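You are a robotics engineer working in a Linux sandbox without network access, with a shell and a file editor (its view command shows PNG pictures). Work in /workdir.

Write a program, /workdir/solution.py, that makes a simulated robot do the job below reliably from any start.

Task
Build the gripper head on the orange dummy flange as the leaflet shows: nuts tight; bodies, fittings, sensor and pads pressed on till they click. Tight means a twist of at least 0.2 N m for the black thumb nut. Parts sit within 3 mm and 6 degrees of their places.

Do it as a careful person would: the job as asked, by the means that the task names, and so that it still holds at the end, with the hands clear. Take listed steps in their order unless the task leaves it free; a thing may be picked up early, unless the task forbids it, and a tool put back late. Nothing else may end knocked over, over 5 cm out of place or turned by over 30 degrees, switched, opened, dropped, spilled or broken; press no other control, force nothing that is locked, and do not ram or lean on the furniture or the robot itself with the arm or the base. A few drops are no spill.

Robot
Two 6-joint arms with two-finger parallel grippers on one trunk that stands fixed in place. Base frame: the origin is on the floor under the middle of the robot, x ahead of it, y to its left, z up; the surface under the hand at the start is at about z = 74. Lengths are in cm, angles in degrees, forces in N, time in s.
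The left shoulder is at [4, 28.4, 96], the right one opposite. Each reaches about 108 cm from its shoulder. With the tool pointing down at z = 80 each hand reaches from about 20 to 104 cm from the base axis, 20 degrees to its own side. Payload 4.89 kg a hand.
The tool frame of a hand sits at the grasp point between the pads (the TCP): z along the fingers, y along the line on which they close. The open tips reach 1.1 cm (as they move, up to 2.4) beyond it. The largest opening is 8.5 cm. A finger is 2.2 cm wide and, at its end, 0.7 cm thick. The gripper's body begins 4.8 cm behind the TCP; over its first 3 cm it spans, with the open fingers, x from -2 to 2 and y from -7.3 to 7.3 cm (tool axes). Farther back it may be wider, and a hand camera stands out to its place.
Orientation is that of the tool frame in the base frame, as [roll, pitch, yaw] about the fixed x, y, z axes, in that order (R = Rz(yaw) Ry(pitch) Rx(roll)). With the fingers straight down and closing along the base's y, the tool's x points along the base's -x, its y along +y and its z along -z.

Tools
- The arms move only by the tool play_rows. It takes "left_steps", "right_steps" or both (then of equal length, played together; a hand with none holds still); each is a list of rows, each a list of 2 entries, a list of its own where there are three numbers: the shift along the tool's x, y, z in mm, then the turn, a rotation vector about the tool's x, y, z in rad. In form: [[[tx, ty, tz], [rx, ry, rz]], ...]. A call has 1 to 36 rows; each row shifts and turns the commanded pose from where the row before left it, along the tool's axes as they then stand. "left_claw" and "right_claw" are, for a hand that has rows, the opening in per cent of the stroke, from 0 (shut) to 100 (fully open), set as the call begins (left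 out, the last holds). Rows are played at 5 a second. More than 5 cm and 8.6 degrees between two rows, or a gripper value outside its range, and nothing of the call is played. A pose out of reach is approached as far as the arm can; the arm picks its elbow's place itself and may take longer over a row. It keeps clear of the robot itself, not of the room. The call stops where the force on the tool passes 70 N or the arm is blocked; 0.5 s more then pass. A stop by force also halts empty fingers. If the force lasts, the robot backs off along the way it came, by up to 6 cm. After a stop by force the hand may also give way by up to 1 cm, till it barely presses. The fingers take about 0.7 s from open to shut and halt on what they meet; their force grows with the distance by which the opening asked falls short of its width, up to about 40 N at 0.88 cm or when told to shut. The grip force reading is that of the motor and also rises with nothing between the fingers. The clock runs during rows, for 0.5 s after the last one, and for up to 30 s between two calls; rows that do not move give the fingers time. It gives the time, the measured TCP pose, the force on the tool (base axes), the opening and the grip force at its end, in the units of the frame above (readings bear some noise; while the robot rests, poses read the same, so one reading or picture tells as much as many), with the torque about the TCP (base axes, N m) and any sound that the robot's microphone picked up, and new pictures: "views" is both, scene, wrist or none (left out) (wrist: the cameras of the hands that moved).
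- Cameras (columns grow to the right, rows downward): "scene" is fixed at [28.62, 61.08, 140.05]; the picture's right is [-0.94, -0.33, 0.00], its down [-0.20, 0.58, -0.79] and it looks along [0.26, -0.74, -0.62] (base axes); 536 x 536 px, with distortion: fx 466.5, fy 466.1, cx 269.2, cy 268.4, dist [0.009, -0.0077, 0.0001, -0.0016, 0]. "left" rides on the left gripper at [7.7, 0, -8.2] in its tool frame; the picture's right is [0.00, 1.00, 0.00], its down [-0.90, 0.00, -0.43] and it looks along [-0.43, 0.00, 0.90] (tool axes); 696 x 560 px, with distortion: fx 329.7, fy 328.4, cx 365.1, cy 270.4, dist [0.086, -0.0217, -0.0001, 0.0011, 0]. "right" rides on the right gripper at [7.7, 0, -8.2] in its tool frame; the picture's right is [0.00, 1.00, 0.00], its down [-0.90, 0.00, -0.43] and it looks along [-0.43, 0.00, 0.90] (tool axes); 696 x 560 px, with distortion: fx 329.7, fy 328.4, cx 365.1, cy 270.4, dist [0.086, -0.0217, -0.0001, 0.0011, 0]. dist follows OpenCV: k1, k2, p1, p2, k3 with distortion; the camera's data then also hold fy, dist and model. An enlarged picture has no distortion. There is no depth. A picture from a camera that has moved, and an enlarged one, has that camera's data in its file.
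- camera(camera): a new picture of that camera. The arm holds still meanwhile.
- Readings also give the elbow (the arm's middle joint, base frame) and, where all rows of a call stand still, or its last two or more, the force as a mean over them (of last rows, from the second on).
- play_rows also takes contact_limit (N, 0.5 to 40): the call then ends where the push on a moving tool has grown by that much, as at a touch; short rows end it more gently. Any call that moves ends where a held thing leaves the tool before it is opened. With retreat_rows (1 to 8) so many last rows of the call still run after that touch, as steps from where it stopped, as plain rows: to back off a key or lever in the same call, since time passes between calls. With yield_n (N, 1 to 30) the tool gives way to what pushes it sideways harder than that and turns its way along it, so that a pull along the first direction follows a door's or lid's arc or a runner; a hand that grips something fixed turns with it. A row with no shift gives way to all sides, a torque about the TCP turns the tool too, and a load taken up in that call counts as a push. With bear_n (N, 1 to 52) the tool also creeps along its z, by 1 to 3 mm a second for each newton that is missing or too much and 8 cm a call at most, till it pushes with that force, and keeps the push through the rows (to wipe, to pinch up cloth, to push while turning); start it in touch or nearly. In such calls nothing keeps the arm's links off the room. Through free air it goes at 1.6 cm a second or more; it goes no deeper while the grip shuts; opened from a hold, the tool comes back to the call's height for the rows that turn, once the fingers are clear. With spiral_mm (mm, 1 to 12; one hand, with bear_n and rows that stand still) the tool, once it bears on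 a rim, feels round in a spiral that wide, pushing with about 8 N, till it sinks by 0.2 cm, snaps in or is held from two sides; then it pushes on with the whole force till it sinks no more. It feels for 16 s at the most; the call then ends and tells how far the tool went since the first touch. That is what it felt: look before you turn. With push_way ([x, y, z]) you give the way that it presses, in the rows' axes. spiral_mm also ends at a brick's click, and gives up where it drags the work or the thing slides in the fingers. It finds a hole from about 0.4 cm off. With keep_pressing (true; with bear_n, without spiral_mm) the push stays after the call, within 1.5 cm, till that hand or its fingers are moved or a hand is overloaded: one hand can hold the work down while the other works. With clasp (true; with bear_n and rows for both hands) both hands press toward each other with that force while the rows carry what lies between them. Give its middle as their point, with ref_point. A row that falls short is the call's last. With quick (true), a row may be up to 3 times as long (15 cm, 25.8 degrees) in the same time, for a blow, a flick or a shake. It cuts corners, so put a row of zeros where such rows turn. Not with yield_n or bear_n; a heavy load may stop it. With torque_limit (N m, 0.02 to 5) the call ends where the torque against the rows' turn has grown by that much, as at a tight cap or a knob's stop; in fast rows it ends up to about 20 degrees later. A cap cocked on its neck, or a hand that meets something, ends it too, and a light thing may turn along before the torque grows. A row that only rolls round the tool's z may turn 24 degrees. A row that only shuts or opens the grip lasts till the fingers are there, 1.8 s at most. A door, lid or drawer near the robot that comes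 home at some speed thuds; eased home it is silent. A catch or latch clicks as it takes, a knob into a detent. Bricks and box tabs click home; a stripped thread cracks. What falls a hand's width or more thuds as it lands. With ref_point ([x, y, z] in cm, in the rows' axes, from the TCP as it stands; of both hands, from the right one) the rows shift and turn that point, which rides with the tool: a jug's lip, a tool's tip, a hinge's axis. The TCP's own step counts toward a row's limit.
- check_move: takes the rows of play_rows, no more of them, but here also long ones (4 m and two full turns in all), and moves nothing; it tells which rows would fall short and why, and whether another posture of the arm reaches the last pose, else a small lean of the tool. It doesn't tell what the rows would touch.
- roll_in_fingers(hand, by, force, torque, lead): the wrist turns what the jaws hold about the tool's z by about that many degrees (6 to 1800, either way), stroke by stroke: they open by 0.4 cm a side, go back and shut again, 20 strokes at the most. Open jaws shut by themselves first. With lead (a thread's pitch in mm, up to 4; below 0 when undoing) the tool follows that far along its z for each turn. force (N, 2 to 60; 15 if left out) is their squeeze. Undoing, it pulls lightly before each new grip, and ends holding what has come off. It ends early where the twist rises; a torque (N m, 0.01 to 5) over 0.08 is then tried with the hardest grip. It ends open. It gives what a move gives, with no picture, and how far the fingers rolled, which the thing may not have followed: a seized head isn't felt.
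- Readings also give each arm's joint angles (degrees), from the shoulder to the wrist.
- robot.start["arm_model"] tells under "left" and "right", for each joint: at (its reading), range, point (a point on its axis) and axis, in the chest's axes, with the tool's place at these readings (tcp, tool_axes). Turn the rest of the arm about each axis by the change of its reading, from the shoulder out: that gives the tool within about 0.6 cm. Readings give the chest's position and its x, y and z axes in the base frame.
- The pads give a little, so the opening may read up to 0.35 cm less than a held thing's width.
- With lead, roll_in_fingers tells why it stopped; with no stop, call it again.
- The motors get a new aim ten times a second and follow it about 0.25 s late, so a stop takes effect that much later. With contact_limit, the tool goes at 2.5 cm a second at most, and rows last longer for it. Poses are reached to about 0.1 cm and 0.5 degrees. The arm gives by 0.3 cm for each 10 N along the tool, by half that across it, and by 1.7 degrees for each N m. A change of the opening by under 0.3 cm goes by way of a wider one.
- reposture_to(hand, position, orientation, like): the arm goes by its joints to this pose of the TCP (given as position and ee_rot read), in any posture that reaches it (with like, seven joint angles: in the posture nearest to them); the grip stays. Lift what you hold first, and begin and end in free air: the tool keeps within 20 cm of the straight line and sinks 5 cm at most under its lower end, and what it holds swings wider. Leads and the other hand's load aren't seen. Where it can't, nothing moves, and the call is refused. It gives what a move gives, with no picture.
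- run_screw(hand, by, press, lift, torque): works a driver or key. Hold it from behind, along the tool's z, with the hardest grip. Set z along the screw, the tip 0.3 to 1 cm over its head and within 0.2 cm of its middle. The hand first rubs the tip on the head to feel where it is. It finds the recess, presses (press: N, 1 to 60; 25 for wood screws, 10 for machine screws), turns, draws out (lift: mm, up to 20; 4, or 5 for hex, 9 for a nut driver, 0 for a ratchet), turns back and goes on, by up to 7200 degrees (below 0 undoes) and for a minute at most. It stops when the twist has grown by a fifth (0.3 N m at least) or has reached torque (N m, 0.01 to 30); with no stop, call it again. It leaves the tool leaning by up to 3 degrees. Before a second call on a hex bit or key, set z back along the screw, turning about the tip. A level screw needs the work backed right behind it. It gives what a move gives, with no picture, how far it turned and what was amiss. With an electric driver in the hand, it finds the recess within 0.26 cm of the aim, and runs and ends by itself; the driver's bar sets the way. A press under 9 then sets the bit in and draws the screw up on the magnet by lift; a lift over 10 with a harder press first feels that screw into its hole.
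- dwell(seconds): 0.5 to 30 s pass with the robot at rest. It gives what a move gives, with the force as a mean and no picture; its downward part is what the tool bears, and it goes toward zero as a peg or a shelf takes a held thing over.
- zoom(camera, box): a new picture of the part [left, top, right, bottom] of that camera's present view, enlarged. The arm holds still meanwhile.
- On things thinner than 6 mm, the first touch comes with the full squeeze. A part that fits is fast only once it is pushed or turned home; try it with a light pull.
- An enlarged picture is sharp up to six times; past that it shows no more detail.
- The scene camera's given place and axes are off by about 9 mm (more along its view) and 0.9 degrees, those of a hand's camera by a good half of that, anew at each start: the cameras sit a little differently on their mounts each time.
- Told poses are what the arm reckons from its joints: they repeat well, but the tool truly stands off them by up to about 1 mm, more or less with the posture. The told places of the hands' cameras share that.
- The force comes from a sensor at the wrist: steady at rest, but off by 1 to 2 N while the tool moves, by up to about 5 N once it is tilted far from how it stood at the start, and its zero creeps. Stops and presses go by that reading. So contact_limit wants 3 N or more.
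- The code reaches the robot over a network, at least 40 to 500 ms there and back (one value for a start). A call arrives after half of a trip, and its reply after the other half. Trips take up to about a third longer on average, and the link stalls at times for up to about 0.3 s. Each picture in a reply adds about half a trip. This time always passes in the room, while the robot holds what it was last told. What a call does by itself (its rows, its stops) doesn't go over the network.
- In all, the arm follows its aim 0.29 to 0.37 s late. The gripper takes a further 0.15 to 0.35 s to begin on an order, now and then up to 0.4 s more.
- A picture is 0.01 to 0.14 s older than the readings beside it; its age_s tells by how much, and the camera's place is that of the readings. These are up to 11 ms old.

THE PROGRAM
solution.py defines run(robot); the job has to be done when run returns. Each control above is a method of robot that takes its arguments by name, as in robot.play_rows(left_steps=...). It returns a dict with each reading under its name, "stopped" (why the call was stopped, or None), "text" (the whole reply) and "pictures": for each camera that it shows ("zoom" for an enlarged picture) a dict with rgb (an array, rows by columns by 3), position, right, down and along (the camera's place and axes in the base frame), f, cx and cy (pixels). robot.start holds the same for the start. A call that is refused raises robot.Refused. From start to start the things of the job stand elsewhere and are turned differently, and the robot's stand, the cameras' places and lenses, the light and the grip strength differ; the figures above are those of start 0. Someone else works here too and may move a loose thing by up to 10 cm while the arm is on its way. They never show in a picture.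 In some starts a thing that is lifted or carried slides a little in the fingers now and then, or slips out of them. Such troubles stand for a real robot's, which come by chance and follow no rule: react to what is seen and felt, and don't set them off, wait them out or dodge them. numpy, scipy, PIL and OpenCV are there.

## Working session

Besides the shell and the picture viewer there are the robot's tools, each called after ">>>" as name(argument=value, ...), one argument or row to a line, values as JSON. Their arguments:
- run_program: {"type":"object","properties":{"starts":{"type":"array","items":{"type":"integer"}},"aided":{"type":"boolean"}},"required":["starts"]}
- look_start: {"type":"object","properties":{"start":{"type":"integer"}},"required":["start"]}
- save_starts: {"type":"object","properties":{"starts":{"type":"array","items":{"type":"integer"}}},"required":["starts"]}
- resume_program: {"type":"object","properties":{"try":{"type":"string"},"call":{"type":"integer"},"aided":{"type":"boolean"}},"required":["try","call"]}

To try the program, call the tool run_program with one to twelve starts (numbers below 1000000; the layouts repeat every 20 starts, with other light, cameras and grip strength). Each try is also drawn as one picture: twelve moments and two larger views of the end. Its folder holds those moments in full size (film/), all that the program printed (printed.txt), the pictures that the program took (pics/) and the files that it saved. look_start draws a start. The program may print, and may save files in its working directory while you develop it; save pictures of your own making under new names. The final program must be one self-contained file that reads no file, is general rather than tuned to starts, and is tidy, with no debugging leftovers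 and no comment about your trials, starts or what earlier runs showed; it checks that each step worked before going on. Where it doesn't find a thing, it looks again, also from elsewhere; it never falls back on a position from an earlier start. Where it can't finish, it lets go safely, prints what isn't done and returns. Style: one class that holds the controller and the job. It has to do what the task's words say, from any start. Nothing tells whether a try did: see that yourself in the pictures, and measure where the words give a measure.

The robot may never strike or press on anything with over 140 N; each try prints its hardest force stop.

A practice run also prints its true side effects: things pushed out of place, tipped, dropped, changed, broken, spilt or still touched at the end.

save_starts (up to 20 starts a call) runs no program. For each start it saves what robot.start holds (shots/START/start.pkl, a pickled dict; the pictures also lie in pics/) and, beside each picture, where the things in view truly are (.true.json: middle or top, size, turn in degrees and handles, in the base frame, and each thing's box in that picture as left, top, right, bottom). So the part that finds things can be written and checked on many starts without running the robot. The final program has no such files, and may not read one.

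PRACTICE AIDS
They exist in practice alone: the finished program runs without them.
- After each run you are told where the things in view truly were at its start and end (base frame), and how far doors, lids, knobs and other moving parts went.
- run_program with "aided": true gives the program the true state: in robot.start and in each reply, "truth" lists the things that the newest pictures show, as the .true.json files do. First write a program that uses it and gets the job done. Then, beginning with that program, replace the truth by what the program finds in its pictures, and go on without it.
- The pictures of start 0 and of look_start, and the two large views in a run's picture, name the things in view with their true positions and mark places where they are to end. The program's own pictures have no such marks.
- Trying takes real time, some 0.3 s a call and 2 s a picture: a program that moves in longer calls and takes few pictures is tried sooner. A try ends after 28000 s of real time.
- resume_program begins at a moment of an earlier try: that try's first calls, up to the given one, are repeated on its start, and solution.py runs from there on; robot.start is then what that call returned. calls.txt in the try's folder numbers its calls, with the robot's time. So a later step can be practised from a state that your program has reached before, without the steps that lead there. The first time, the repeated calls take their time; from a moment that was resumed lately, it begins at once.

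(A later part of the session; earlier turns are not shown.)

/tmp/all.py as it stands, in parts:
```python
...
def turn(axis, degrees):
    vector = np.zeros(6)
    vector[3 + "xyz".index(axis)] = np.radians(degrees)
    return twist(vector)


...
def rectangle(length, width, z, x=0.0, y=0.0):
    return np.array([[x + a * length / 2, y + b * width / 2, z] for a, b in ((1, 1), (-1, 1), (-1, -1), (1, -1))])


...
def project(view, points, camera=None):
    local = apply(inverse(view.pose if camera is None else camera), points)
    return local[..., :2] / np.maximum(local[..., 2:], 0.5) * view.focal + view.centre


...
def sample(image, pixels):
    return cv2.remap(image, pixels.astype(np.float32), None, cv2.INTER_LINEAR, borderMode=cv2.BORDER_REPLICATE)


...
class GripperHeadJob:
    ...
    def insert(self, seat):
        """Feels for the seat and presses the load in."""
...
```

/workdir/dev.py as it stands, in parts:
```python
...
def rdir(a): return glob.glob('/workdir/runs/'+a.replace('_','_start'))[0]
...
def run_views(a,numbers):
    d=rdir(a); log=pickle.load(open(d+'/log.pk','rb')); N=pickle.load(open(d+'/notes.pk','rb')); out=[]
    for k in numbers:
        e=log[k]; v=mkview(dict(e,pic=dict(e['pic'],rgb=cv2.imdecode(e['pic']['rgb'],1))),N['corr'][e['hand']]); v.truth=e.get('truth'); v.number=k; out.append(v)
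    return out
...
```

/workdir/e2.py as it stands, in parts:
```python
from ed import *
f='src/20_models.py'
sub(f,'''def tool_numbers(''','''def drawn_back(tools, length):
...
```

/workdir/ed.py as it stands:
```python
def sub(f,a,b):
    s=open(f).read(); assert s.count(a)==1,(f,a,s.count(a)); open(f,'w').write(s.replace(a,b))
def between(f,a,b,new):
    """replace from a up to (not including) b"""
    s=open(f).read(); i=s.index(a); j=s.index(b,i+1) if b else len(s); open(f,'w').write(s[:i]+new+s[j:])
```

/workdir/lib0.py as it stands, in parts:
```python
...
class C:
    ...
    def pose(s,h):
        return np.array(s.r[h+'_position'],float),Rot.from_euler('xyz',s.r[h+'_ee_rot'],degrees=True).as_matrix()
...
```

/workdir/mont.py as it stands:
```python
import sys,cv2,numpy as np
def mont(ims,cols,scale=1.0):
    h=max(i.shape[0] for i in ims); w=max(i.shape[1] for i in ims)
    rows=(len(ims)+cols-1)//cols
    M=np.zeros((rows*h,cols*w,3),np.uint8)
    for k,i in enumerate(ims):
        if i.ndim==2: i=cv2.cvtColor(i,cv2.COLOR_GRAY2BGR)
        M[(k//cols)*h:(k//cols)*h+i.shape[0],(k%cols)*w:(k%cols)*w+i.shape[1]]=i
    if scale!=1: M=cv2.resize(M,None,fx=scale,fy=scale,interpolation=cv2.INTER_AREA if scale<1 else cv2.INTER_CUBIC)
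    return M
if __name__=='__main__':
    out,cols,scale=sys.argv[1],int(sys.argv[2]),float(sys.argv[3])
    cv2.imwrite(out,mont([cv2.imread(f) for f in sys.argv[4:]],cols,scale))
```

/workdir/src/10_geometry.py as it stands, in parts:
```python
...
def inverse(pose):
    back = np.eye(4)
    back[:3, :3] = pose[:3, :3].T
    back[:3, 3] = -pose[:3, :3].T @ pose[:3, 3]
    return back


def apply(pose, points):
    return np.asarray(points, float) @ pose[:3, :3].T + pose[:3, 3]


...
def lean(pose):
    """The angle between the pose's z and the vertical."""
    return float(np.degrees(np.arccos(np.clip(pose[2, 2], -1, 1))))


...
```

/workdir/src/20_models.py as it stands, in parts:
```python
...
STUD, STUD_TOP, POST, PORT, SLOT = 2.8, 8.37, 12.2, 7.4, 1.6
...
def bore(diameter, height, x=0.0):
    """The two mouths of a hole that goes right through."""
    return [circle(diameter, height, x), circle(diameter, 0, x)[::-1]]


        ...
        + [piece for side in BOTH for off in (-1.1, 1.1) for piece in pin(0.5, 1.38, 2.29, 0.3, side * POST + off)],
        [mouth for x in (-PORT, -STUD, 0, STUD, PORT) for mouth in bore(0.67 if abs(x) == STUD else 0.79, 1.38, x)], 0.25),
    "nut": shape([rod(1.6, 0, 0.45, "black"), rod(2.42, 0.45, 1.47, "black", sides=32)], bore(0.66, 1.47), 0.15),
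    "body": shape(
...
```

```bash
cd /workdir && cat t_at.py vn.py t_refind.py t_dbg.py; cat src/30_vision.py
```

```text
from dev import *
# t_at.py scale cols run:call ... : the views right after these calls
ims=[]
for a in sys.argv[3:]:
    r,c,*n=a.split(':'); log=pickle.load(open(rdir(r)+'/log.pk','rb'))
    for k,e in [(k,e) for k,e in enumerate(log) if e['call']>=int(c)][:int(n[0]) if n else 1]:
        im=cv2.imdecode(e['pic']['rgb'],1)[...,::-1].copy(); cv2.putText(im,f'{r} v{k} c{e["call"]}',(5,25),0,.9,(0,255,255),2); ims.append(im)
cv2.imwrite('v/a.png',mont(ims,int(sys.argv[2]),float(sys.argv[1])))
from dev import *
# vn.py rundir scale cols views...
d=sys.argv[1] if '/' in sys.argv[1] else glob.glob('runs/'+sys.argv[1].replace('_','_start'))[0]; log=pickle.load(open(d+'/log.pk','rb')); N=pickle.load(open(d+'/notes.pk','rb')); ims=[]
for a in sys.argv[4:]:
    k=int(a.rstrip('r')); e=log[k]; e=dict(e,pic=dict(e['pic'],rgb=cv2.imdecode(e['pic']['rgb'],1))); v=mkview(e,N['corr'][e['hand']])
    T=[Record(form=FORMS.get(n[2],FLANGE),pose=n[3]) for n in N['notes'] if n[1]==k and n[2]]
    im=draw(v,[] if a[-1]=='r' else T); cv2.putText(im,a,(5,25),0,.9,(0,255,255),2); ims.append(im)
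cv2.imwrite('v/a.png',mont(ims,int(sys.argv[3]),float(sys.argv[2])))
from dev import *
# t_refind.py run[_start] : replays the looks after each setback with the present finder
for d in sorted(sum((glob.glob('runs/'+a.replace('_','_start')+'*') for a in sys.argv[1:]),[])):
    a=d[5:].replace('start',''); log=pickle.load(open(d+'/log.pk','rb')); n=0; ev=[]
    for l in open(d+'/log.txt'):
        m=re.match(r'(\d+) \d+s',l); n=int(m[1]) if m else n
        if l.startswith('!!') and 'slipped' in l: ev.append([n,9999])
        if l.startswith('==') and ev and ev[-1][1]==9999: ev[-1][1]=int(l.split()[1])
    for n,end in ev:
        if os.environ.get('N') and str(n) not in os.environ['N'].split(): continue
        if not os.path.exists(f'{d}/state{n}.pk'): continue
        job=state_job(a,n); ks=[k for k,e in enumerate(log) if n<e['call']<=end][:33]; t=time.time(); old=list(job.loose); want=job.missing()
        first=len(ks)%3==0 and len(ks)>=15 and any(x[0]=='done' and x[1]==ks[2] for x in pickle.load(open(d+'/notes.pk','rb'))['notes'])
        if any(x[0]=='done' and x[1]==ks[2] for x in pickle.load(open(d+'/notes.pk','rb'))['notes']): ks=ks[3:]
        groups=[g for g in (ks[:3],ks[3:15],ks[15:18],ks[18:21],ks[21:24],ks[24:27],ks[27:30]) if g]; used=0
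        for g in groups:
            if job.missing() and (used<2 or set(want)&set(job.missing())): job.review(run_views(a,g),True); used+=1
        tr=[t_ for k in ks for t_ in log[k]['truth'] or []]; out=[]
        for p in job.loose:
            if not is_among(p,old):
                c=min([x for x in tr if KN.get(x['name'],'sensor')==p.kind],key=lambda x:np.linalg.norm(x['centre']-middle_of(p)),default=None)
                out.append(f"{p.kind} {lean(p.pose):.0f}"+(f"/{c['tilt']} err {np.linalg.norm(c['centre']-middle_of(p)):.1f}" if c else '')+f' e{p.match.edges:.2f}')
        print(a,n,want,'stage',used,'/',len(groups),out,'MISSING' if job.missing() else '',job.missing() or '',f'{time.time()-t:.0f}s',flush=True)
        Saver(open(f'{d}/state{n}r.pk','wb')).dump({k: getattr(job, k) for k in 'corrections rests seats bench flanges leaflet loose mounted hand load clicks'.split()})
from dev import *
import dev
# t_dbg.py run state kind firstview lastview
job=state_job(sys.argv[1],int(sys.argv[2])); V=run_views(sys.argv[1],list(range(int(sys.argv[4]),int(sys.argv[5])+1))); print(job.missing())
m0=dev.measure
def m(views,kind,pose,others,reach=.3,propped=False):
    p=m0(views,kind,pose,others,reach,propped)
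    if kind==sys.argv[3] and p.match.edges>.4: print('   ',len(views),int(propped),'from',apply(pose,p.form.middle).round(1),round(lean(pose)),'->',middle_of(p).round(1),round(heading(p.pose)),round(lean(p.pose)),' '.join(f'{k[:2]} {x:.2f}' for k,x in vars(p.match).items()),p.sure,p.sure and round(clearance(points_of(p),others),2))
    return p
dev.measure=m
dev.DEBUG=lambda s,p: s is not None and (p or s.length>5) and print('spot',s.view.number,round(s.length),on_level(s.view,s.pixels.mean(0),75.5).round(),p and p.kind)
t=time.time(); job.review(V,True); print(time.time()-t)


# ------------------------------------------------------------------------------------------- pictures

def told_camera(picture):
    left, _, right = np.linalg.svd(np.c_[picture["right"], picture["down"], picture["along"]])
    pose = shift(*picture["position"])
    pose[:3, :3] = left @ right
    return pose


def view_of(picture, correction, screens=()):
    """A picture as a pinhole view.  The screens are the things in front of it that ride with the camera."""
    focal = np.array([picture["f"], picture.get("fy", picture["f"])], float)
    centre = np.array([picture["cx"], picture["cy"]], float)
    rgb = np.ascontiguousarray(picture["rgb"])
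    valid = np.full(rgb.shape[:2], 255, np.uint8)
    if picture.get("dist") is not None:
        lens = np.array([[focal[0], 0, centre[0]], [0, focal[1], centre[1]], [0, 0, 1]])
        rgb, valid = (cv2.undistort(image, lens, np.asarray(picture["dist"], float)) for image in (rgb, valid))
    valid = cv2.erode(valid, np.ones((9, 9), np.uint8), borderValue=0) == 255
    smooth = cv2.GaussianBlur(rgb.astype(np.float32), (0, 0), 0.9)
    told = told_camera(picture)
    field = edge_field(smooth) * valid[..., None]
    return Record(rgb=smooth, field=field, sharp=np.linalg.norm(cv2.GaussianBlur(field, (0, 0), 1), axis=2) > 0.4,
                  valid=valid, focal=focal, centre=centre, told=told, pose=told @ correction, screens=list(screens))


def project(view, points, camera=None):
    local = apply(inverse(view.pose if camera is None else camera), points)
    return local[..., :2] / np.maximum(local[..., 2:], 0.5) * view.focal + view.centre


def on_level(view, pixels, z):
    """Where the rays through the pixels meet the height z."""
    flat = (np.atleast_2d(pixels) - view.centre) / view.focal
    rays = np.c_[flat, np.ones(len(flat))] @ view.pose[:3, :3].T
    eye = view.pose[:3, 3]
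    return eye + rays * ((z - eye[2]) / np.minimum(rays[:, 2:], -0.05))


def in_picture(view, pixels):
    rows, columns = view.valid.shape
    spots = np.rint(np.clip(pixels, 0, [columns - 1, rows - 1])).astype(int)
    return view.valid[spots[..., 1], spots[..., 0]]


def sample(image, pixels):
    return cv2.remap(image, pixels.astype(np.float32), None, cv2.INTER_LINEAR, borderMode=cv2.BORDER_REPLICATE)


def pixels_per_cm(view, point):
    return view.focal[0] / max(apply(inverse(view.pose), point)[2], 1.0)


def unhidden(view, points, others):
    """Which points are neither behind one of the other things nor behind the fingers."""
    eye, clear = view.pose[:3, 3], np.ones(len(points), bool)
    rays = unit(points - eye)
    for other in itertools.chain(others, view.screens):
        offset = apply(other.pose, other.form.middle) - eye
        near = clear & (offset @ offset - (rays @ offset) ** 2 < other.form.radius ** 2)
        if near.any():
            back = inverse(other.pose)
            clear[near] = ~hidden_by(other.form, apply(back, points[near]), apply(back, eye))
    return clear


def outline(view, form, pose, others=()):
    """The edge samples of a shape that the view shows: indices, pixels and unit normals in the picture."""
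    index = np.flatnonzero(in_picture(view, project(view, apply(pose, form.points))))
    if len(index):
        eye = apply(inverse(pose), view.pose[:3, 3])
        sight = unit(eye - form.points[index])
        one, other, along = (np.einsum("ij,ij->i", sight, way[index]) for way in (form.one, form.other, form.along))
        index = index[np.where(form.crease[index], np.maximum(one, other) > 0.12, one * other < 0) & (abs(along) < 0.97)]
        index = index[~hidden_by(form, form.points[index], eye)]
        index = index[unhidden(view, apply(pose, form.points[index]), others)]
    pixels = project(view, apply(pose, form.points[index]))
    tangents = (project(view, apply(pose, form.points[index] + 0.01 * form.along[index])) - pixels) * 100
    return Record(index=index, pixels=pixels, normals=unit(tangents[:, ::-1] * [1, -1]),
                  lengths=np.linalg.norm(tangents, axis=1) * form.length[index])


def nearest_edges(view, line, reach):
    """For each sample of an outline: the way along its normal to the best edge in reach, and how clear it is."""
    span = int(np.ceil(reach)) + 2
    steps = np.arange(-span, span + 1)
    spots = line.pixels[:, None] + steps[:, None] * line.normals[:, None]
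    side = (line.normals[:, ::-1] * [1, -1])[:, None]
    before, middle, after = (sample(view.rgb, spots + k * side) for k in (-1.5, 0, 1.5))
    profile = (before + middle + after) / 3
    across = np.linalg.norm(profile[:, 2:] - profile[:, :-2], axis=2) / 2
    lengthwise = np.linalg.norm(after - before, axis=2)[:, 1:-1] / 3
    clearness = np.maximum(across - 1.3 * lengthwise, 0)
    clearness = clearness ** 2 / (clearness ** 2 + 9)
    inner = across[:, 1:-1]
    peaks = (inner >= across[:, :-2]) & (inner > across[:, 2:])
    merit = peaks * clearness[:, 1:-1] * inner ** 0.3 * np.exp(-(steps[2:-2] / reach) ** 2)
    rows, best = np.arange(len(merit)), merit.argmax(axis=1)
    low, top, high = (across[rows, best + k] for k in range(3))
    fine = np.clip(0.5 * (high - low) / np.maximum(2 * top - low - high, 1e-6), -0.5, 0.5)
    return steps[2:-2][best] + fine, clearness[rows, best + 1] * peaks[rows, best]


def edge_field(rgb):
    """Two numbers a pixel: a vector that is about 1 long on a sharp edge and turns twice as fast as the edge."""
    gx, gy = (cv2.Sobel(rgb, -1, *order, ksize=1, scale=0.5) for order in ((1, 0), (0, 1)))
    field = cv2.GaussianBlur(np.dstack([(gx * gx - gy * gy).sum(axis=2), (2 * gx * gy).sum(axis=2)]), (0, 0), 0.8)
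    slope = np.sqrt(np.linalg.norm(field, axis=2))
    ridge = cv2.morphologyEx(slope, cv2.MORPH_TOPHAT, np.ones((7, 7), np.uint8))
    return field * ((ridge / (slope + 0.01)) ** 2 / (cv2.dilate(ridge, np.ones((3, 3), np.uint8)) ** 2 + 7))[..., None]


def doubled(normals):
    x, y = normals.T
    return np.c_[x * x - y * y, 2 * x * y]


def best_shift(field, line, reach):
    """The shift, within reach, that lays most of an outline on edges, and the length that then lies on them."""
    reach = np.broadcast_to(np.ceil(reach).astype(int), 2)
    spots = np.rint(line.pixels).astype(int)
    low, size = spots.min(axis=0), np.ptp(spots, axis=0) + 1
    stamp = np.zeros((size[1], size[0], 2), np.float32)
    np.add.at(stamp, tuple((spots - low).T[::-1]), doubled(line.normals) * line.lengths[:, None])
    window = cv2.warpAffine(field, np.c_[np.eye(2), reach - low], tuple((size + 2 * reach).tolist()))
    _, length, _, corner = cv2.minMaxLoc(cv2.matchTemplate(window, stamp, cv2.TM_CCORR))
    return corner - reach, length


def edge_equations(view, form, pose, reach, others):
    """How a shape's edges miss those in a view, and how that changes as each edge point moves in the room.

    With a long reach the outline is matched as a whole, with a short one sample by sample."""
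    line = outline(view, form, pose, others)
    if len(line.index) < 8:
        return None
    points = apply(pose, form.points[line.index])
    scale = pixels_per_cm(view, points.mean(axis=0))
    if reach > 0.65:
        misses, trust = line.normals @ best_shift(view.field, line, reach * scale)[0], 0.3
    else:
        pixels = float(np.clip(reach * scale, 2.5, 45))
        misses, clearness = nearest_edges(view, line, pixels)
        trust = clearness / (1 + (3 * misses / pixels) ** 2)
    local = apply(inverse(view.pose), points)
    slope = line.normals * view.focal / local[:, 2:]
    slope = np.c_[slope, -np.einsum("ij,ij->i", slope, local[:, :2]) / local[:, 2]] @ view.pose[:3, :3].T
    noise = 0.7 + 0.015 * scale
    weights = trust / noise ** 2 * np.minimum(line.lengths / scale / 0.5, 1)
    return Record(points=points, slope=slope, misses=misses, weights=weights)


def leverage(equations, frame):
    """How the misses change with a twist of the edge points about a frame."""
    slope = equations.slope @ frame[:3, :3]
    return np.c_[slope, np.cross(apply(inverse(frame), equations.points), slope)]


def stiffness(spread):
    return 1 / np.r_[spread[:3], np.radians(spread[3:])] ** 2


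def fit(views, form, pose, spread, reaches, others=(), frame=None):
    """Moves a shape onto its edges in the views.  The spread says how far it may be off, in the frame's axes."""
    if frame is None:
        frame = shift(*apply(pose, form.middle))
    local, offset = inverse(frame) @ pose, np.zeros(6)
    for reach in reaches:
        matrix, pull = np.diag(stiffness(spread)), -stiffness(spread) * offset
        for view in views:
            equations = edge_equations(view, form, pose, reach, others)
            if equations:
                lever = leverage(equations, frame)
                matrix += lever.T @ (lever * equations.weights[:, None])
                pull += lever.T @ (equations.weights * equations.misses)
        offset += np.linalg.solve(matrix, pull)
        pose = frame @ twist(offset) @ local
    return pose


def calibrate(views, bench, correction):
    """Finds both the bench and how a camera truly sits on its hand, from views of the flange."""
    prior = np.r_[stiffness([3, 3, 0.15, 0.3, 0.3, 5]), stiffness([0.6, 0.6, 0.6, 0.8, 0.8, 0.8])]
    start, offset = moved_to(bench, [*bench[:2, 3], MAT_LEVEL]), np.r_[np.zeros(6), untwist(correction)]
    for reach in (4, 2, 0.6, 0.6, 0.5, 0.4, 0.3, 0.3, 0.2, 0.15, 0.1, 0.1, 0.1):
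        matrix, pull = np.diag(prior), -prior * offset
        for view in views:
            view.pose = view.told @ correction
            equations = edge_equations(view, FLANGE, bench, reach, ())
            if equations:
                lever = np.c_[leverage(equations, bench), -leverage(equations, view.pose)]
                matrix += lever.T @ (lever * equations.weights[:, None])
                pull += lever.T @ (equations.weights * equations.misses)
        offset += np.linalg.solve(matrix, pull)
        bench, correction = start @ twist(offset[:6]), twist(offset[6:])
    for view in views:
        view.pose = view.told @ correction
    return bench, correction


def tint(rgb, colour):
    """How well pixels agree with a colour name, from 0 to 1, whatever the light."""
    red, green, blue = np.moveaxis(np.log(rgb + 12), -1, 0)
    signs = {"orange": np.minimum((red - green - 0.14) / 0.1, (red - blue - 0.32) / 0.15),
             "blue": (blue - red - 0.5) / 0.2,
             "yellow": np.minimum((green - blue - 0.25) / 0.15, (green - red + 0.25) / 0.1)}
    signs["brown"] = signs["orange"]
    return np.clip(signs[colour] if colour in signs else 1 - np.max(list(signs.values()), axis=0), 0, 1)


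def silhouette(view, things, margin):
    """The pixels that the things cover, widened by so many pixels."""
    mask = np.zeros(view.valid.shape, np.uint8)
    for thing in things:
        for piece in thing.form.pieces:
            corners = apply(inverse(view.pose) @ thing.pose, np.vstack([piece.foot, piece.top]))
            ahead, behind = corners[corners[:, 2] > 1][:, None], corners[corners[:, 2] <= 1]
            cuts = ahead + (behind - ahead) * (ahead[..., 2:] - 1) / (ahead - behind)[..., 2:]
            if len(ahead):
                pixels = project(view, np.vstack([ahead[:, 0], cuts.reshape(-1, 3)]), np.eye(4))
                cv2.fillConvexPoly(mask, cv2.convexHull(np.rint(pixels).astype(np.int32)), 1)
    return cv2.dilate(mask, cv2.getStructuringElement(cv2.MORPH_ELLIPSE, (2 * int(margin) + 1,) * 2)) > 0


def alongside(points, directions, line, across, beyond):
    """Which points of edges, with their doubled directions, run beside which samples of an outline."""
    offsets = points[:, None] - line.pixels
    x, y = line.normals.T
    return ((np.abs(offsets[..., 0] * x + offsets[..., 1] * y) < across)
            & (np.abs(offsets[..., 0] * y - offsets[..., 1] * x) < line.lengths / 2 + beyond)
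            & (directions @ doubled(line.normals).T > 0.6))


def explained_edges(view, thing, line, slack, others):
    """How many pixels of sharp edge the view shows on a thing, and how many of them its outline explains."""
    points = np.argwhere(silhouette(view, [thing], slack + 1) & view.sharp)[:, ::-1]
    stride = 1 + len(points) // 400
    points = points[::stride]
    points = points[unhidden(view, on_level(view, points, apply(thing.pose, thing.form.middle)[2]), others)]
    close = alongside(points, unit(view.field[points[:, 1], points[:, 0]]), line, slack + 1, 2.0)
    return stride * len(points) / 2.5, stride * close.any(axis=1).sum() / 2.5


def skin_tints(view, form, pose, others):
    """For each colour of a shape, how well the pixels on it agree with that colour."""
    eye = apply(inverse(pose), view.pose[:3, 3])
    index = np.flatnonzero(np.einsum("ij,ij->i", unit(eye - form.skin), form.skin_normals) > 0.25)
    points = apply(pose, form.skin[index])
    pixels = project(view, points)
    seen = ~hidden_by(form, form.skin[index], eye) & in_picture(view, pixels) & unhidden(view, points, others)
    for colour in set(form.skin_colours[index[seen]]):
        chosen = seen & (form.skin_colours[index] == colour)
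        yield colour, tint(sample(view.rgb, pixels[None, chosen])[0], colour)


def agreement(views, form, pose, others=(), play=0.0):
    """How well the views bear out a shape, which may be off by the play in each of them.

    Gives the share of its edges that is seen, the share of the edges seen on it that it explains, the share of
    its colours, the length of edge that is in view, and a merit that weighs all the evidence."""
    sums, tints = np.zeros(4), {}
    for view in views:
        here = fit([view], form, pose, [play, play, 1e-3, 0.01, 0.01, 0.3], (2 * play, play), others) if play else pose
        line = outline(view, form, here, others)
        if len(line.index) < 8:
            continue
        scale = pixels_per_cm(view, apply(here, form.points[line.index]).mean(axis=0))
        slack = 1.0 + 0.025 * scale
        misses, clearness = nearest_edges(view, line, 1.5 * slack)
        merged = alongside(line.pixels, doubled(line.normals), line, 3.0, 0.0) | np.eye(len(misses), dtype=bool)
        lengths = line.lengths / merged.sum(axis=1)
        found = lengths @ (merged * np.sqrt(clearness) * np.exp(-(misses / slack) ** 4)).max(axis=1)
        thing = Record(form=form, pose=here)
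        sums += np.array([found, lengths.sum(), *explained_edges(view, thing, line, slack, others)]) / scale
        for colour, values in skin_tints(view, form, here, others):
            tints.setdefault(colour, []).extend(values)
    found, expected, seen, explained = sums
    telling = set(form.skin_colours) - {"steel", "black"} or tints
    return Record(edges=found / max(expected, 2.0), explained=explained / max(seen, 2.0), length=expected,
                  colours=min((np.mean(tints.get(colour, 0.0)) for colour in telling), default=0.0),
                  merit=explained - 0.5 * (expected - found) - (seen - explained))


def ground_grid(frame, limits, cell, z):
    xs, ys = np.arange(limits[0], limits[1], cell), np.arange(limits[2], limits[3], cell)
    return apply(frame, np.stack(np.meshgrid(xs, ys, [z], indexing="ij"), axis=-1)[:, :, 0])


def best_rectangle(evidence, cell, length, width, yaws):
    """The cell and yaw at which a rectangle holds the most evidence and its rim the least, with that merit."""
    half = int(np.hypot(length, width) / 2 / cell) + 4
    x, y = np.mgrid[-half:half + 1, -half:half + 1] * cell
    best = (-np.inf, None, None)
    for yaw in yaws:
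        cos, sin = np.cos(np.radians(yaw)), np.sin(np.radians(yaw))
        beyond = np.maximum(np.abs(x * cos + y * sin) - length / 2, np.abs(y * cos - x * sin) - width / 2)
        inside = np.clip(0.5 - beyond / cell, 0, 1)
        rim = np.clip(3 - beyond / cell, 0, 1) - inside
        merits = cv2.filter2D(evidence.astype(np.float32), -1, inside / inside.sum() - 0.7 * rim / rim.sum(),
                              borderType=cv2.BORDER_CONSTANT)
        if merits.max() > best[0]:
            best = (float(merits.max()), np.unravel_index(merits.argmax(), merits.shape), yaw)
    return best


def find_flange(views):
    """The rough bench frame, from the view that shows the flange's orange base best; None if none shows it."""
    grid = ground_grid(np.eye(4), (15, 120, -70, 70), 0.5, MAT_LEVEL + 0.9)
    found = []
    for view in views:
        pixels = project(view, grid)
        orange = tint(sample(view.rgb, pixels), "orange") * in_picture(view, pixels)
        merit, cell, yaw = best_rectangle(orange, 0.5, 8, 31, range(-45, 46, 3))
        if merit > 0.25:
            guess = shift(*grid[cell][:2], MAT_LEVEL) @ turn("z", yaw)
            for slide in (0, -1.5, 1.5, -3, 3):
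                pose = fit([view], FLANGE, guess @ shift(y=slide), [3, 3, 0.5, 0.5, 0.5, 5], (1.5, 1, 1, 0.6, 0.4, 0.3))
                match = agreement([view], FLANGE, pose)
                found.append((match.length * match.edges ** 2, match.edges, pose))
    _, edges, pose = max(found, key=lambda entry: entry[0], default=(0, 0, None))
    return shift(*pose[:2, 3], MAT_LEVEL) @ turn("z", heading(pose)) if edges > 0.5 else None


def edge_length(views, form, pose, others):
    """How much of a shape's outline lies on sharp edges, summed over the views."""
    total = 0.0
    for view in views:
        line = outline(view, form, pose, others)
        if len(line.index):
            near = sample(view.field, line.pixels + np.arange(-2, 3)[:, None, None] * line.normals)
            total += (near * doubled(line.normals)).sum(axis=2).max(axis=0) @ form.length[line.index]
    return total


def find_leaflet(views, bench):
    """The pose of the leaflet, which stands somewhere behind the flange."""
    pose, others = bench, [Record(form=FLANGE, pose=bench)]
    for offsets in ([shift(x=x) for x in (-0.5, 0, 0.6)], [shift(y=y) for y in np.arange(-8, 8, 0.6)],
                    [shift(x=x) @ turn("z", yaw) for x in (-0.5, 0, 0.5) for yaw in (-1.5, 0, 1.5)]):
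        poses = [fit(views, LEAFLET, pose @ offset, [1, 1, 0.02, 0.1, 0.1, 2], (0.5, 0.3, 0.2), others)
                 for offset in offsets]
        pose = max(poses, key=lambda tried: edge_length(views, LEAFLET, tried, others))
    return pose
```

```bash
cd /workdir && python vn.py 017_106 0.6 3 52r 53r 54r 82 147 175
```

```text
(no output)
```

View /workdir/v/a.png

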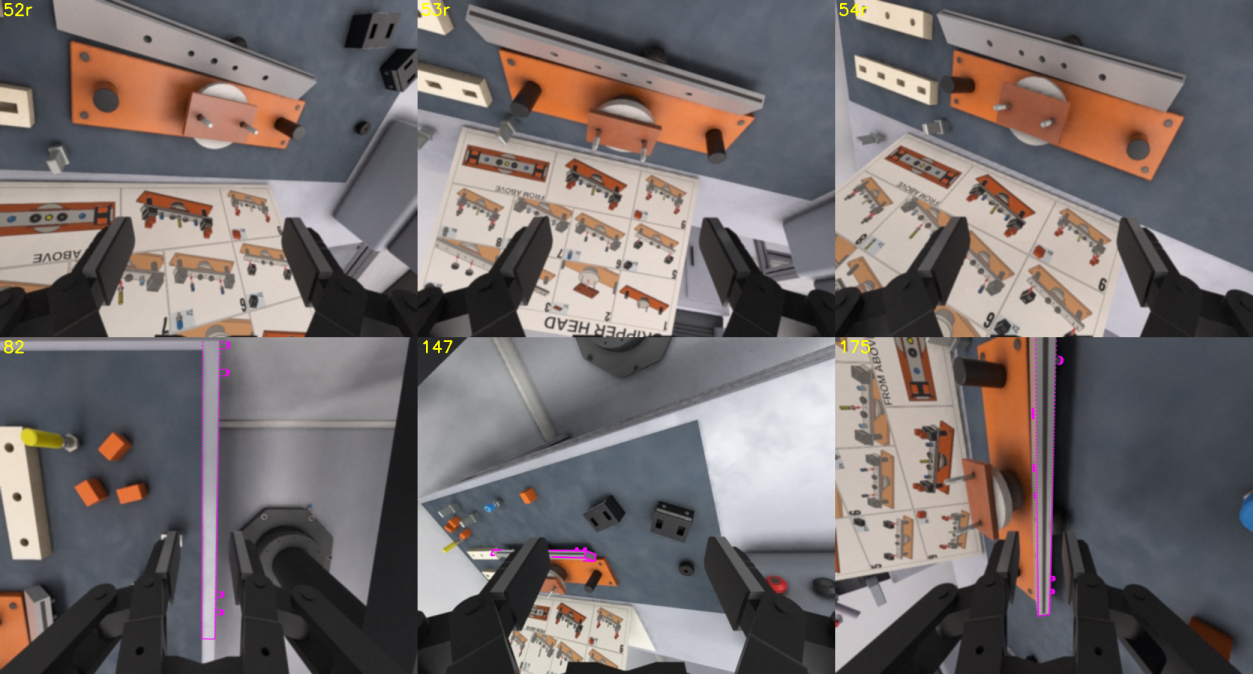

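```bash
cd /workdir && cat > t_g.py <<'EOF'
from dev import *
ims=[]
for a,ks in (('017_106',[175]),('017_101',None),('017_104',None),('017_113',None),('017_108',None)):
    N=pickle.load(open(rdir(a)+'/notes.pk','rb'))['notes']
    for n in N:
        if n[0]=='take' and n[2]=='beam' and lean(n[3])>60 and (not ks or n[1] in ks):
            v=run_views(a,[n[1]])[0]; pose=n[3]
            eye=apply(inverse(pose),v.pose[:3,3]); s=np.sign(eye[1])
            xs=np.arange(-15.5,15.5,.025); zs=np.arange(-.3,1.7,.02)
            g=np.stack(np.meshgrid(xs,[s*1.81],zs,indexing='ij'),-1)[:,0].transpose(1,0,2)
            im=sample(v.rgb,project(v,apply(pose,g))); print(a,n[1],lean(pose),eye)
            ims.append(np.clip(im[...,::-1]*1.3,0,255).astype(np.uint8))
cv2.imwrite('v/a.png',np.vstack(ims))
EOF
python t_g.py; sed -n '/^def shape/,/^def hidden_by/p' src/10_geometry.py; sed -n '/^def rectangle/,/^def solid/p' src/10_geometry.py
```

```text
017_106 175 144.55597623164334 [ 8.206 18.198 -2.382]
017_101 53 90.00128486795931 [ 8.346 18.699  0.43 ]
017_101 63 151.81526201194634 [ 7.387 16.53  -7.769]
017_104 82 151.47047414638172 [ 7.986 16.104 -8.457]
017_104 98 146.69967392175354 [ 11.105  12.87  -10.889]
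017_113 68 156.35457680251753 [ -6.651 -13.869  -7.117]
017_113 84 151.290658833166 [ 13.929   9.67  -10.165]
017_113 88 179.84077562932563 [  7.374   0.314 -16.997]
017_108 57 151.4816504094313 [ 7.781 15.649 -7.482]
017_108 73 90.00252645783372 [ -7.719 -18.202   0.322]
017_108 89 157.70154852313402 [ 7.473 15.64  -7.898]
def shape(pieces, marks=(), step=0.2):
    """A shape made of convex pieces and of outlines marked on them, sampled along its edges and faces."""
    form = Record(pieces=pieces, step=step, normals=np.vstack([p.normals for p in pieces]),
                  offsets=np.concatenate([p.offsets for p in pieces]),
                  firsts=np.cumsum([0] + [len(p.offsets) for p in pieces[:-1]]),
                  corners=np.vstack([ring for p in pieces for ring in (p.foot, p.top)]))
    rows = []
    for start, end, one, other, crease in edges_of(pieces, marks):
        length = np.linalg.norm(end - start)
        stops = fractions(length, step)
        common = np.r_[(end - start) / length, one, other, crease, length / len(stops)]
        rows.append(np.c_[start + stops[:, None] * (end - start), np.tile(common, (len(stops), 1))])
    rows = np.vstack(rows)
    form.points, form.along, form.one, form.other = rows[:, 0:3], rows[:, 3:6], rows[:, 6:9], rows[:, 9:12]
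    form.crease, form.length = rows[:, 12] > 0, rows[:, 13]
    skins = [skin_of(piece, 2 * step) for piece in pieces]
    points, normals = np.vstack([s[0] for s in skins]), np.vstack([s[1] for s in skins])
    colours = np.concatenate([[piece.colour or ""] * len(s[0]) for piece, s in zip(pieces, skins)])
    bare = outside(form, points + 0.03 * normals) > 0
    form.skin, form.skin_normals, form.skin_colours = points[bare], normals[bare], colours[bare]
    cloud = np.vstack([form.corners, form.points, form.skin])
    form.cloud = cloud[np.unique(np.round(cloud / (1.5 * step)), axis=0, return_index=True)[1]]
    form.middle = (form.corners.min(0) + form.corners.max(0)) / 2
    form.radius = float(np.linalg.norm(form.corners - form.middle, axis=1).max())
    return form


def hidden_by(form, points, eye, margin=-0.015):
def rectangle(length, width, z, x=0.0, y=0.0):
    return np.array([[x + a * length / 2, y + b * width / 2, z] for a, b in ((1, 1), (-1, 1), (-1, -1), (1, -1))])


def circle(diameter, z, x=0.0, y=0.0, sides=20):
    angles = np.arange(sides) * 2 * np.pi / sides
    return np.c_[x + diameter / 2 * np.cos(angles), y + diameter / 2 * np.sin(angles), np.full(sides, float(z))]


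def solid(foot, top, colour):
```

View /workdir/v/a.png

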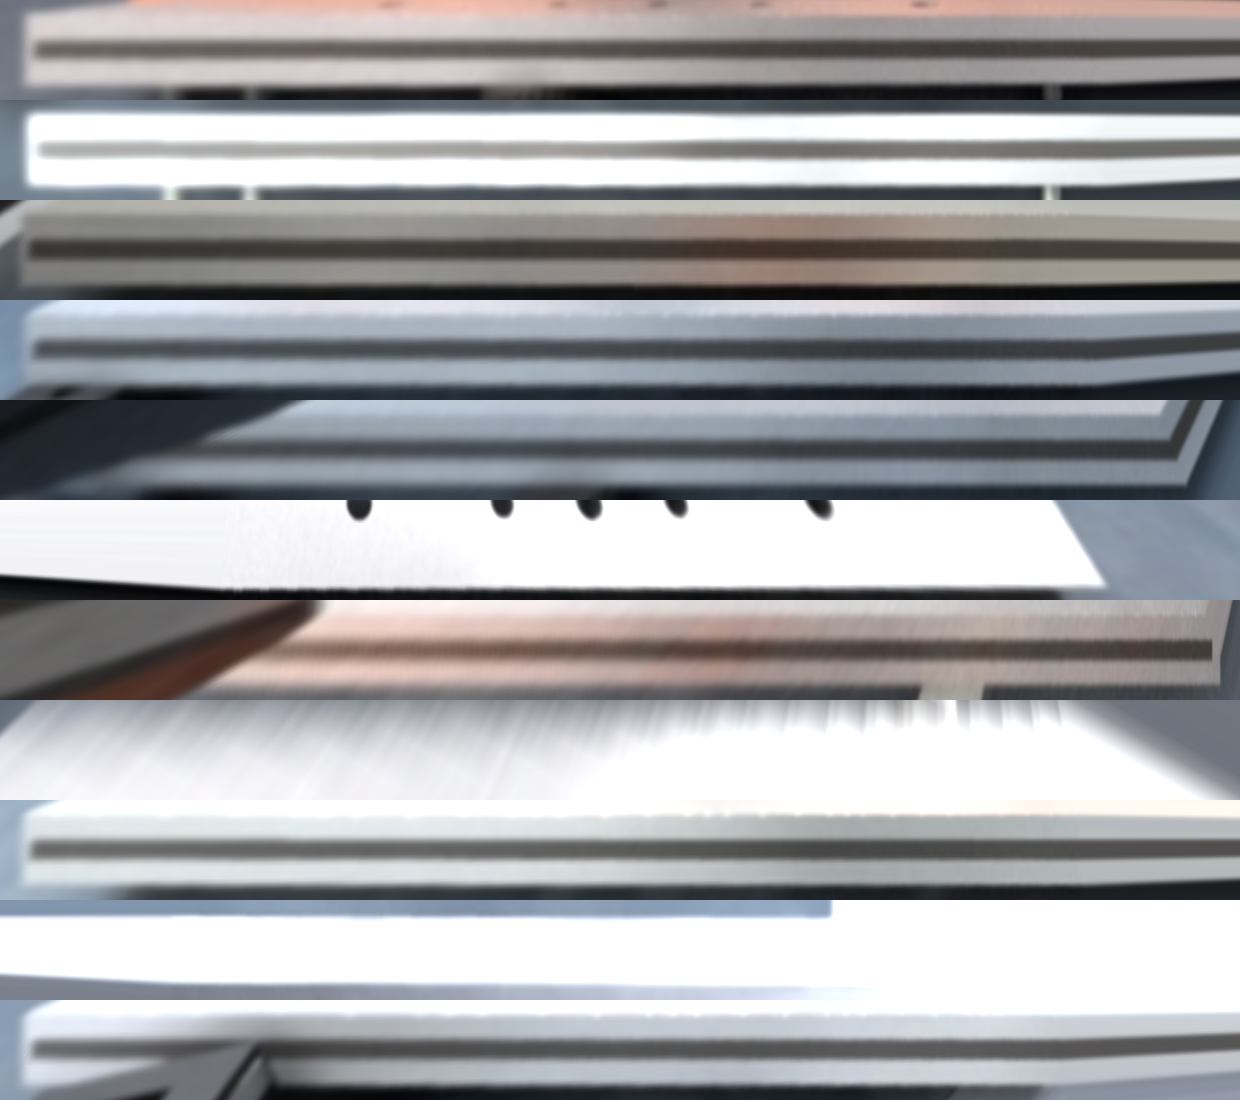

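```bash
cd /workdir && rm -rf src_017 && cp -r src src_017 && cat > /tmp/e.py <<'EOF'
import sys; sys.path.insert(0,'/workdir')
from ed import *
sub('src/20_models.py','''for mouth in bore(0.67 if abs(x) == STUD else 0.79, 1.38, x)], 0.25),''','''for mouth in bore(0.67 if abs(x) == STUD else 0.79, 1.38, x)]
        + [apply(turn("z", yaw) @ turn("x", 90), rectangle(29.6, 0.39, 1.83, y=0.69)) for yaw in (0, 180)], 0.25),''')
EOF
python /tmp/e.py; export OMP_NUM_THREADS=1; (timeout 560 python t_refind.py 017_106 017_101 017_104 > /tmp/a.txt 2>&1 &  timeout 560 python t_refind.py 017_113 017_108 017_100 > /tmp/b.txt 2>&1; wait); cat /tmp/a.txt /tmp/b.txt
```

```text
017_101 53 ['plate'] stage 1 / 1 ['plate 8/172 err 0.1 e0.88']   4s
017_101 78 ['plate'] stage 1 / 1 ['plate 0/0 err 0.1 e0.92']   1s
   forgot sensor [ 61.35 -22.91  77.26] 0.23
017_101 110 ['beam'] stage 1 / 2 ['sensor 89 e0.65', 'beam 90/90 err 0.1 e0.94']   26s
   forgot pad [64.53 -1.66 75.29] 0.25
017_101 152 ['beam'] stage 1 / 1 ['beam 152/151 err 0.1 e0.99', 'pad 90/90 err 0.1 e0.91']   14s
   forgot fitting [ 73.94 -13.24  76.08] 0.17
017_104 54 ['plate'] stage 1 / 1 ['plate 14/166 err 0.1 e0.92', 'fitting 88/88 err 0.1 e0.68']   1s
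017_104 100 ['plate'] stage 1 / 1 ['plate 18/162 err 0.2 e0.89']   2s
   forgot nut [ 58.12 -10.51  74.94] 0.22
017_104 189 ['beam'] stage 2 / 2 ['beam 151/151 err 0.1 e0.99', 'nut 29/26 err 0.1 e0.66']   20s
   forgot nut [ 58.44 -10.47  75.23] 0.19
017_104 237 ['beam'] stage 2 / 2 ['beam 146/147 err 0.0 e0.96', 'nut 34/33 err 0.1 e0.57']   22s
017_106 54 ['plate'] stage 1 / 1 ['plate 25/14 err 0.4 e0.54']   3s
017_106 81 ['plate'] stage 1 / 1 ['plate 0/0 err 0.0 e0.98']   1s
017_106 113 ['beam'] stage 1 / 1 ['beam 0/0 err 0.1 e0.91']   3s
   forgot fitting [ 54.35 -21.4   76.08] 0.12
   forgot nut [ 54.1  -10.56  74.94] 0.28
017_106 150 ['beam'] stage 2 / 7 ['beam 144/144 err 0.0 e0.96'] MISSING ['nut', 'fitting'] 23s
017_100 54 ['plate'] stage 1 / 1 ['plate 0/0 err 0.1 e0.85']   4s
017_100 73 ['beam'] stage 1 / 1 ['beam 1/0 err 0.2 e0.97']   3s
   forgot sensor [53.33 -7.99 77.26] 0.09
   forgot jaw [ 54.72 -18.28  76.47] 0.15
017_100 91 ['beam'] stage 2 / 2 ['beam 0/0 err 0.1 e0.93', 'jaw 96/96 err 0.1 e0.79', 'sensor 92 e0.72']   8s
017_108 52 ['plate'] stage 1 / 1 ['plate 0/0 err 0.0 e0.95']   1s
017_108 71 ['plate'] stage 1 / 1 ['plate 7/7 err 0.1 e0.89']   1s
   forgot sensor [ 53.56 -35.05  77.26] 0.13
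017_108 120 ['beam'] stage 2 / 2 ['beam 151/151 err 0.1 e0.99', 'sensor 92 e0.70']   17s
   forgot body [46.32  4.32 75.84] 0.27
017_108 170 ['beam'] stage 2 / 2 ['beam 157/157 err 0.2 e0.89', 'body 2/0 err 0.1 e0.72']   103s
017_113 53 ['plate'] stage 1 / 1 ['plate 0/0 err 0.0 e0.96']   1s
   forgot body [54.68 15.19 75.69] 0.28
017_113 71 ['plate'] stage 2 / 7 ['plate 0/0 err 0.1 e0.95'] MISSING ['body'] 16s
   forgot jaw [59.36 -5.45 76.47] 0.2
   forgot pad [ 61.16 -15.7   75.29] 0.16
017_113 160 ['beam', 'body'] stage 1 / 1 ['body 0/0 err 0.2 e0.93', 'beam 151/151 err 0.0 e0.98', 'jaw 96/96 err 0.1 e0.77', 'pad 0/0 err 0.1 e0.88']   22s
017_113 214 ['beam'] stage 1 / 1 ['beam 179/180 err 0.0 e0.98']   3s
017_113 233 ['beam'] stage 7 / 7 [] MISSING ['beam'] 353s
```

```bash
cd /workdir && export OMP_NUM_THREADS=1; python t_at.py 0.6 3 017_113:234:6; python - <<'EOF'
from dev import *
log=pickle.load(open(rdir('017_113')+'/log.pk','rb')); print([(k,e['call']) for k,e in enumerate(log) if e['call']>233][:8])
EOF
```

```text
[(89, 236), (90, 238), (91, 240), (92, 242), (93, 244), (94, 246), (95, 248), (96, 250)]
```

View /workdir/v/a.png

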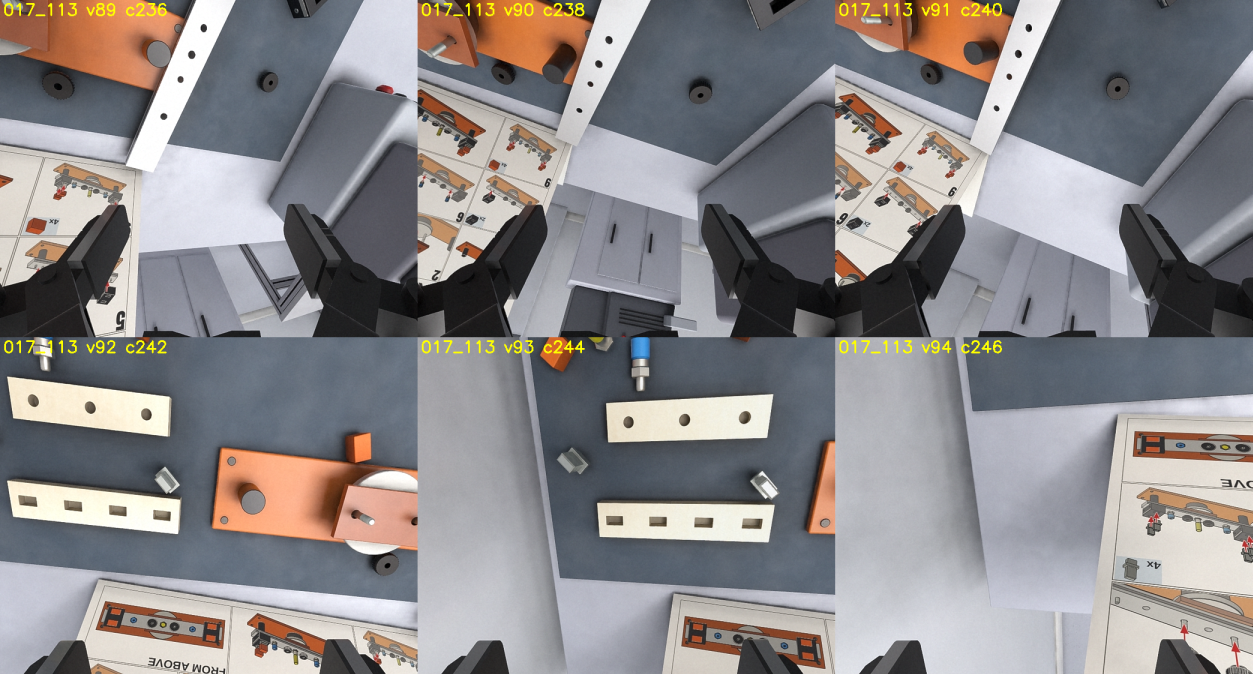

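```bash
cd /workdir && export OMP_NUM_THREADS=1; python t_dbg.py 017_113 233 beam 89 91 | head -50
```

```text
['beam']
    1 0 from [73.6  3.  75.3] 0 -> [73.6  3.  75.3] 170 0 ed 0.77 ex 0.82 le 60.86 co 1.00 me 33.78 True -1.74
    3 0 from [73.6  3.  75.3] 0 -> [73.6  2.9 75.5] 170 0 ed 0.51 ex 0.61 le 175.06 co 1.00 me -10.73 False False
    3 1 from [73.6  3.  75.3] 0 -> [73.3  2.7 76.3] 169 3 ed 0.83 ex 0.89 le 175.48 co 0.98 me 117.32 True -2.28
    3 0 from [73.3  2.6 75.4] 177 -> [73.3  2.6 75.4] 169 177 ed 0.89 ex 0.90 le 167.61 co 0.98 me 127.57 True -2.27
    1 0 from [73.3  2.8 76.2] 0 -> [73.3  2.9 75.9] 170 0 ed 0.76 ex 0.90 le 62.05 co 1.00 me 43.42 True -1.87
    3 0 from [73.3  2.9 75.9] 0 -> [73.3  2.7 76.3] 169 0 ed 0.82 ex 0.90 le 176.61 co 1.00 me 122.18 True -2.11
    3 0 from [73.3  2.7 75.4] 180 -> [73.3  2.6 75.4] 169 180 ed 0.88 ex 0.90 le 169.40 co 1.00 me 130.42 True -2.17
    3 1 from [73.3  2.9 75.9] 0 -> [73.3  2.7 76.3] 169 3 ed 0.83 ex 0.89 le 175.55 co 0.98 me 118.31 True -2.28
    3 0 from [73.3  2.6 75.4] 177 -> [73.3  2.6 75.4] 169 177 ed 0.89 ex 0.90 le 167.79 co 0.98 me 127.73 True -2.27
    1 0 from [65.8  4.7 75.3] 151 -> [66.1  4.6 74.9] 170 151 ed 0.72 ex 0.89 le 45.39 co 1.00 me 33.17 True -1.01
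    3 1 from [66.1  4.6 74.9] 151 -> [66.   4.  75.4] 169 177 ed 0.98 ex 1.00 le 160.13 co 0.98 me 162.25 True -1.04
    3 0 from [66.1  4.  76.3] 3 -> [66.1  4.  76.3] 169 3 ed 0.90 ex 1.00 le 181.83 co 0.98 me 160.82 True -1.04
    1 0 from [68.6  3.8 76.2] 151 -> [68.8  3.6 76.1] 170 151 ed 0.65 ex 0.54 le 56.28 co 1.00 me -4.43 False False
    3 0 from [68.8  3.6 76.1] 151 -> [69.   3.6 75.9] 169 151 ed 0.42 ex 0.69 le 267.30 co 1.00 me -12.21 False False
    3 1 from [68.8  3.6 76.1] 151 -> [73.3  2.6 75.4] 169 177 ed 0.89 ex 0.90 le 167.61 co 0.98 me 126.17 True -2.3
    3 0 from [73.3  2.7 76.3] 3 -> [73.3  2.7 76.3] 169 3 ed 0.83 ex 0.89 le 175.53 co 0.98 me 117.59 True -2.28
spot 89 20 [[72.  1. 76.]] None
    1 0 from [66.7  3.9 75.3] 0 -> [66.3  4.  75.9] 169 0 ed 0.82 ex 0.99 le 54.75 co 1.00 me 45.51 True -1.05
    3 0 from [66.3  4.  75.9] 0 -> [66.1  4.  76.3] 169 0 ed 0.89 ex 1.00 le 181.83 co 1.00 me 161.12 True -0.99
    3 0 from [66.1  4.  75.4] 180 -> [66.1  4.  75.4] 169 180 ed 0.97 ex 1.00 le 161.25 co 1.00 me 161.80 True -1.01
    3 1 from [66.3  4.  75.9] 0 -> [66.1  4.  76.3] 169 3 ed 0.90 ex 1.00 le 181.77 co 0.98 me 160.71 True -1.04
    3 0 from [66.   4.  75.4] 177 -> [66.   4.  75.4] 169 177 ed 0.98 ex 1.00 le 160.08 co 0.98 me 161.89 True -1.04
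    1 0 from [73.4  2.7 76.2] 0 -> [73.3  2.7 76.3] 169 0 ed 0.79 ex 0.88 le 53.05 co 1.00 me 31.20 True -2.11
    3 0 from [73.3  2.7 76.3] 0 -> [73.3  2.7 76.3] 169 0 ed 0.82 ex 0.90 le 176.74 co 1.00 me 123.25 True -2.15
    3 0 from [73.3  2.7 75.4] 180 -> [73.3  2.6 75.4] 169 180 ed 0.88 ex 0.90 le 169.42 co 1.00 me 130.44 True -2.18
    3 1 from [73.3  2.7 76.3] 0 -> [73.3  2.7 76.3] 169 3 ed 0.83 ex 0.89 le 175.22 co 0.98 me 117.78 True -2.25
    3 0 from [73.3  2.6 75.4] 177 -> [73.3  2.6 75.4] 169 177 ed 0.89 ex 0.90 le 167.37 co 0.98 me 127.78 True -2.25
    1 0 from [70.8  2.9 75.3] 151 -> [70.4  2.9 75.6] -11 151 ed 0.57 ex 0.87 le 76.98 co 0.97 me 21.15 True -2.93
    3 0 from [70.4  2.9 75.6] 151 -> [70.5  2.9 75.6] -11 151 ed 0.47 ex 0.78 le 246.31 co 0.98 me 16.89 False False
    3 1 from [70.4  2.9 75.6] 151 -> [66.   4.  75.4] -11 177 ed 0.98 ex 1.00 le 160.03 co 0.98 me 161.89 True -1.05
    3 0 from [66.1  4.  76.3] 3 -> [66.1  4.  76.3] -11 3 ed 0.90 ex 1.00 le 181.75 co 0.98 me 160.74 True -1.05
    1 0 from [73.9  4.2 75.3] 151 -> [73.6  4.2 75.2] 90 151 ed 0.41 ex 0.05 le 84.76 co 1.00 me -42.67 False False
    1 0 from [70.2  3.  76.2] 151 -> [70.1  3.  76.1] -11 151 ed 0.56 ex 0.84 le 79.08 co 0.97 me 16.90 False False
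    3 0 from [70.1  3.  76.1] 151 -> [70.2  3.  76.1] -10 151 ed 0.46 ex 0.82 le 253.57 co 0.99 me 36.35 False False
    3 1 from [70.1  3.  76.1] 151 -> [66.   4.  75.4] -11 177 ed 0.98 ex 1.00 le 160.09 co 0.98 me 161.90 True -1.04
    3 0 from [66.1  4.  76.3] 3 -> [66.1  4.  76.3] -11 3 ed 0.90 ex 1.00 le 181.79 co 0.98 me 160.80 True -1.04
    1 0 from [72.9 -1.4 76.2] 151 -> [72.3 -1.2 76.5] 90 151 ed 0.57 ex 0.03 le 73.75 co 1.00 me -38.54 False False
spot 90 11 [[69.  2. 76.]] None
spot 89 6 [[100.  29.  76.]] None
    1 0 from [66.1  4.3 75.3] 0 -> [66.1  4.4 75.3] 170 0 ed 0.82 ex 0.95 le 62.05 co 1.00 me 51.82 True -0.97
    3 0 from [66.1  4.4 75.3] 0 -> [66.   4.3 75.5] 170 0 ed 0.52 ex 0.68 le 176.63 co 1.00 me 9.84 False False
    3 1 from [66.1  4.4 75.3] 0 -> [66.1  4.  76.3] 169 3 ed 0.90 ex 1.00 le 181.81 co 0.98 me 160.73 True -1.04
    3 0 from [66.   4.  75.4] 177 -> [66.   4.  75.4] 169 177 ed 0.98 ex 1.00 le 160.12 co 0.98 me 161.96 True -1.04
    1 0 from [66.   4.5 75.3] 151 -> [66.1  4.6 75. ] 170 151 ed 0.55 ex 0.84 le 53.64 co 1.00 me 22.43 False False
    3 0 from [66.1  4.6 75. ] 151 -> [66.2  4.5 75. ] 169 151 ed 0.40 ex 0.88 le 243.20 co 1.00 me 15.77 False False
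    3 1 from [66.1  4.6 75. ] 151 -> [70.6  3.1 75.4] 169 177 ed 0.83 ex 0.91 le 174.11 co 0.98 me 125.46 True -2.25
    3 0 from [70.6  3.2 76.3] 3 -> [70.6  3.2 76.3] 169 3 ed 0.83 ex 0.90 le 174.09 co 0.98 me 124.34 True -2.25
    1 0 from [66.   4.1 76.3] 45 -> [66.   4.  76.3] -11 45 ed 0.44 ex 0.85 le 89.39 co 1.00 me 18.49 False False
    3 1 from [66.   4.  76.3] 45 -> [71.5  3.  76.5] -11 6 ed 0.67 ex 0.78 le 181.73 co 1.00 me 66.14 True -2.3Exception ignored on flushing sys.stdout:
BrokenPipeError: [Errno 32] Broken pipe
```

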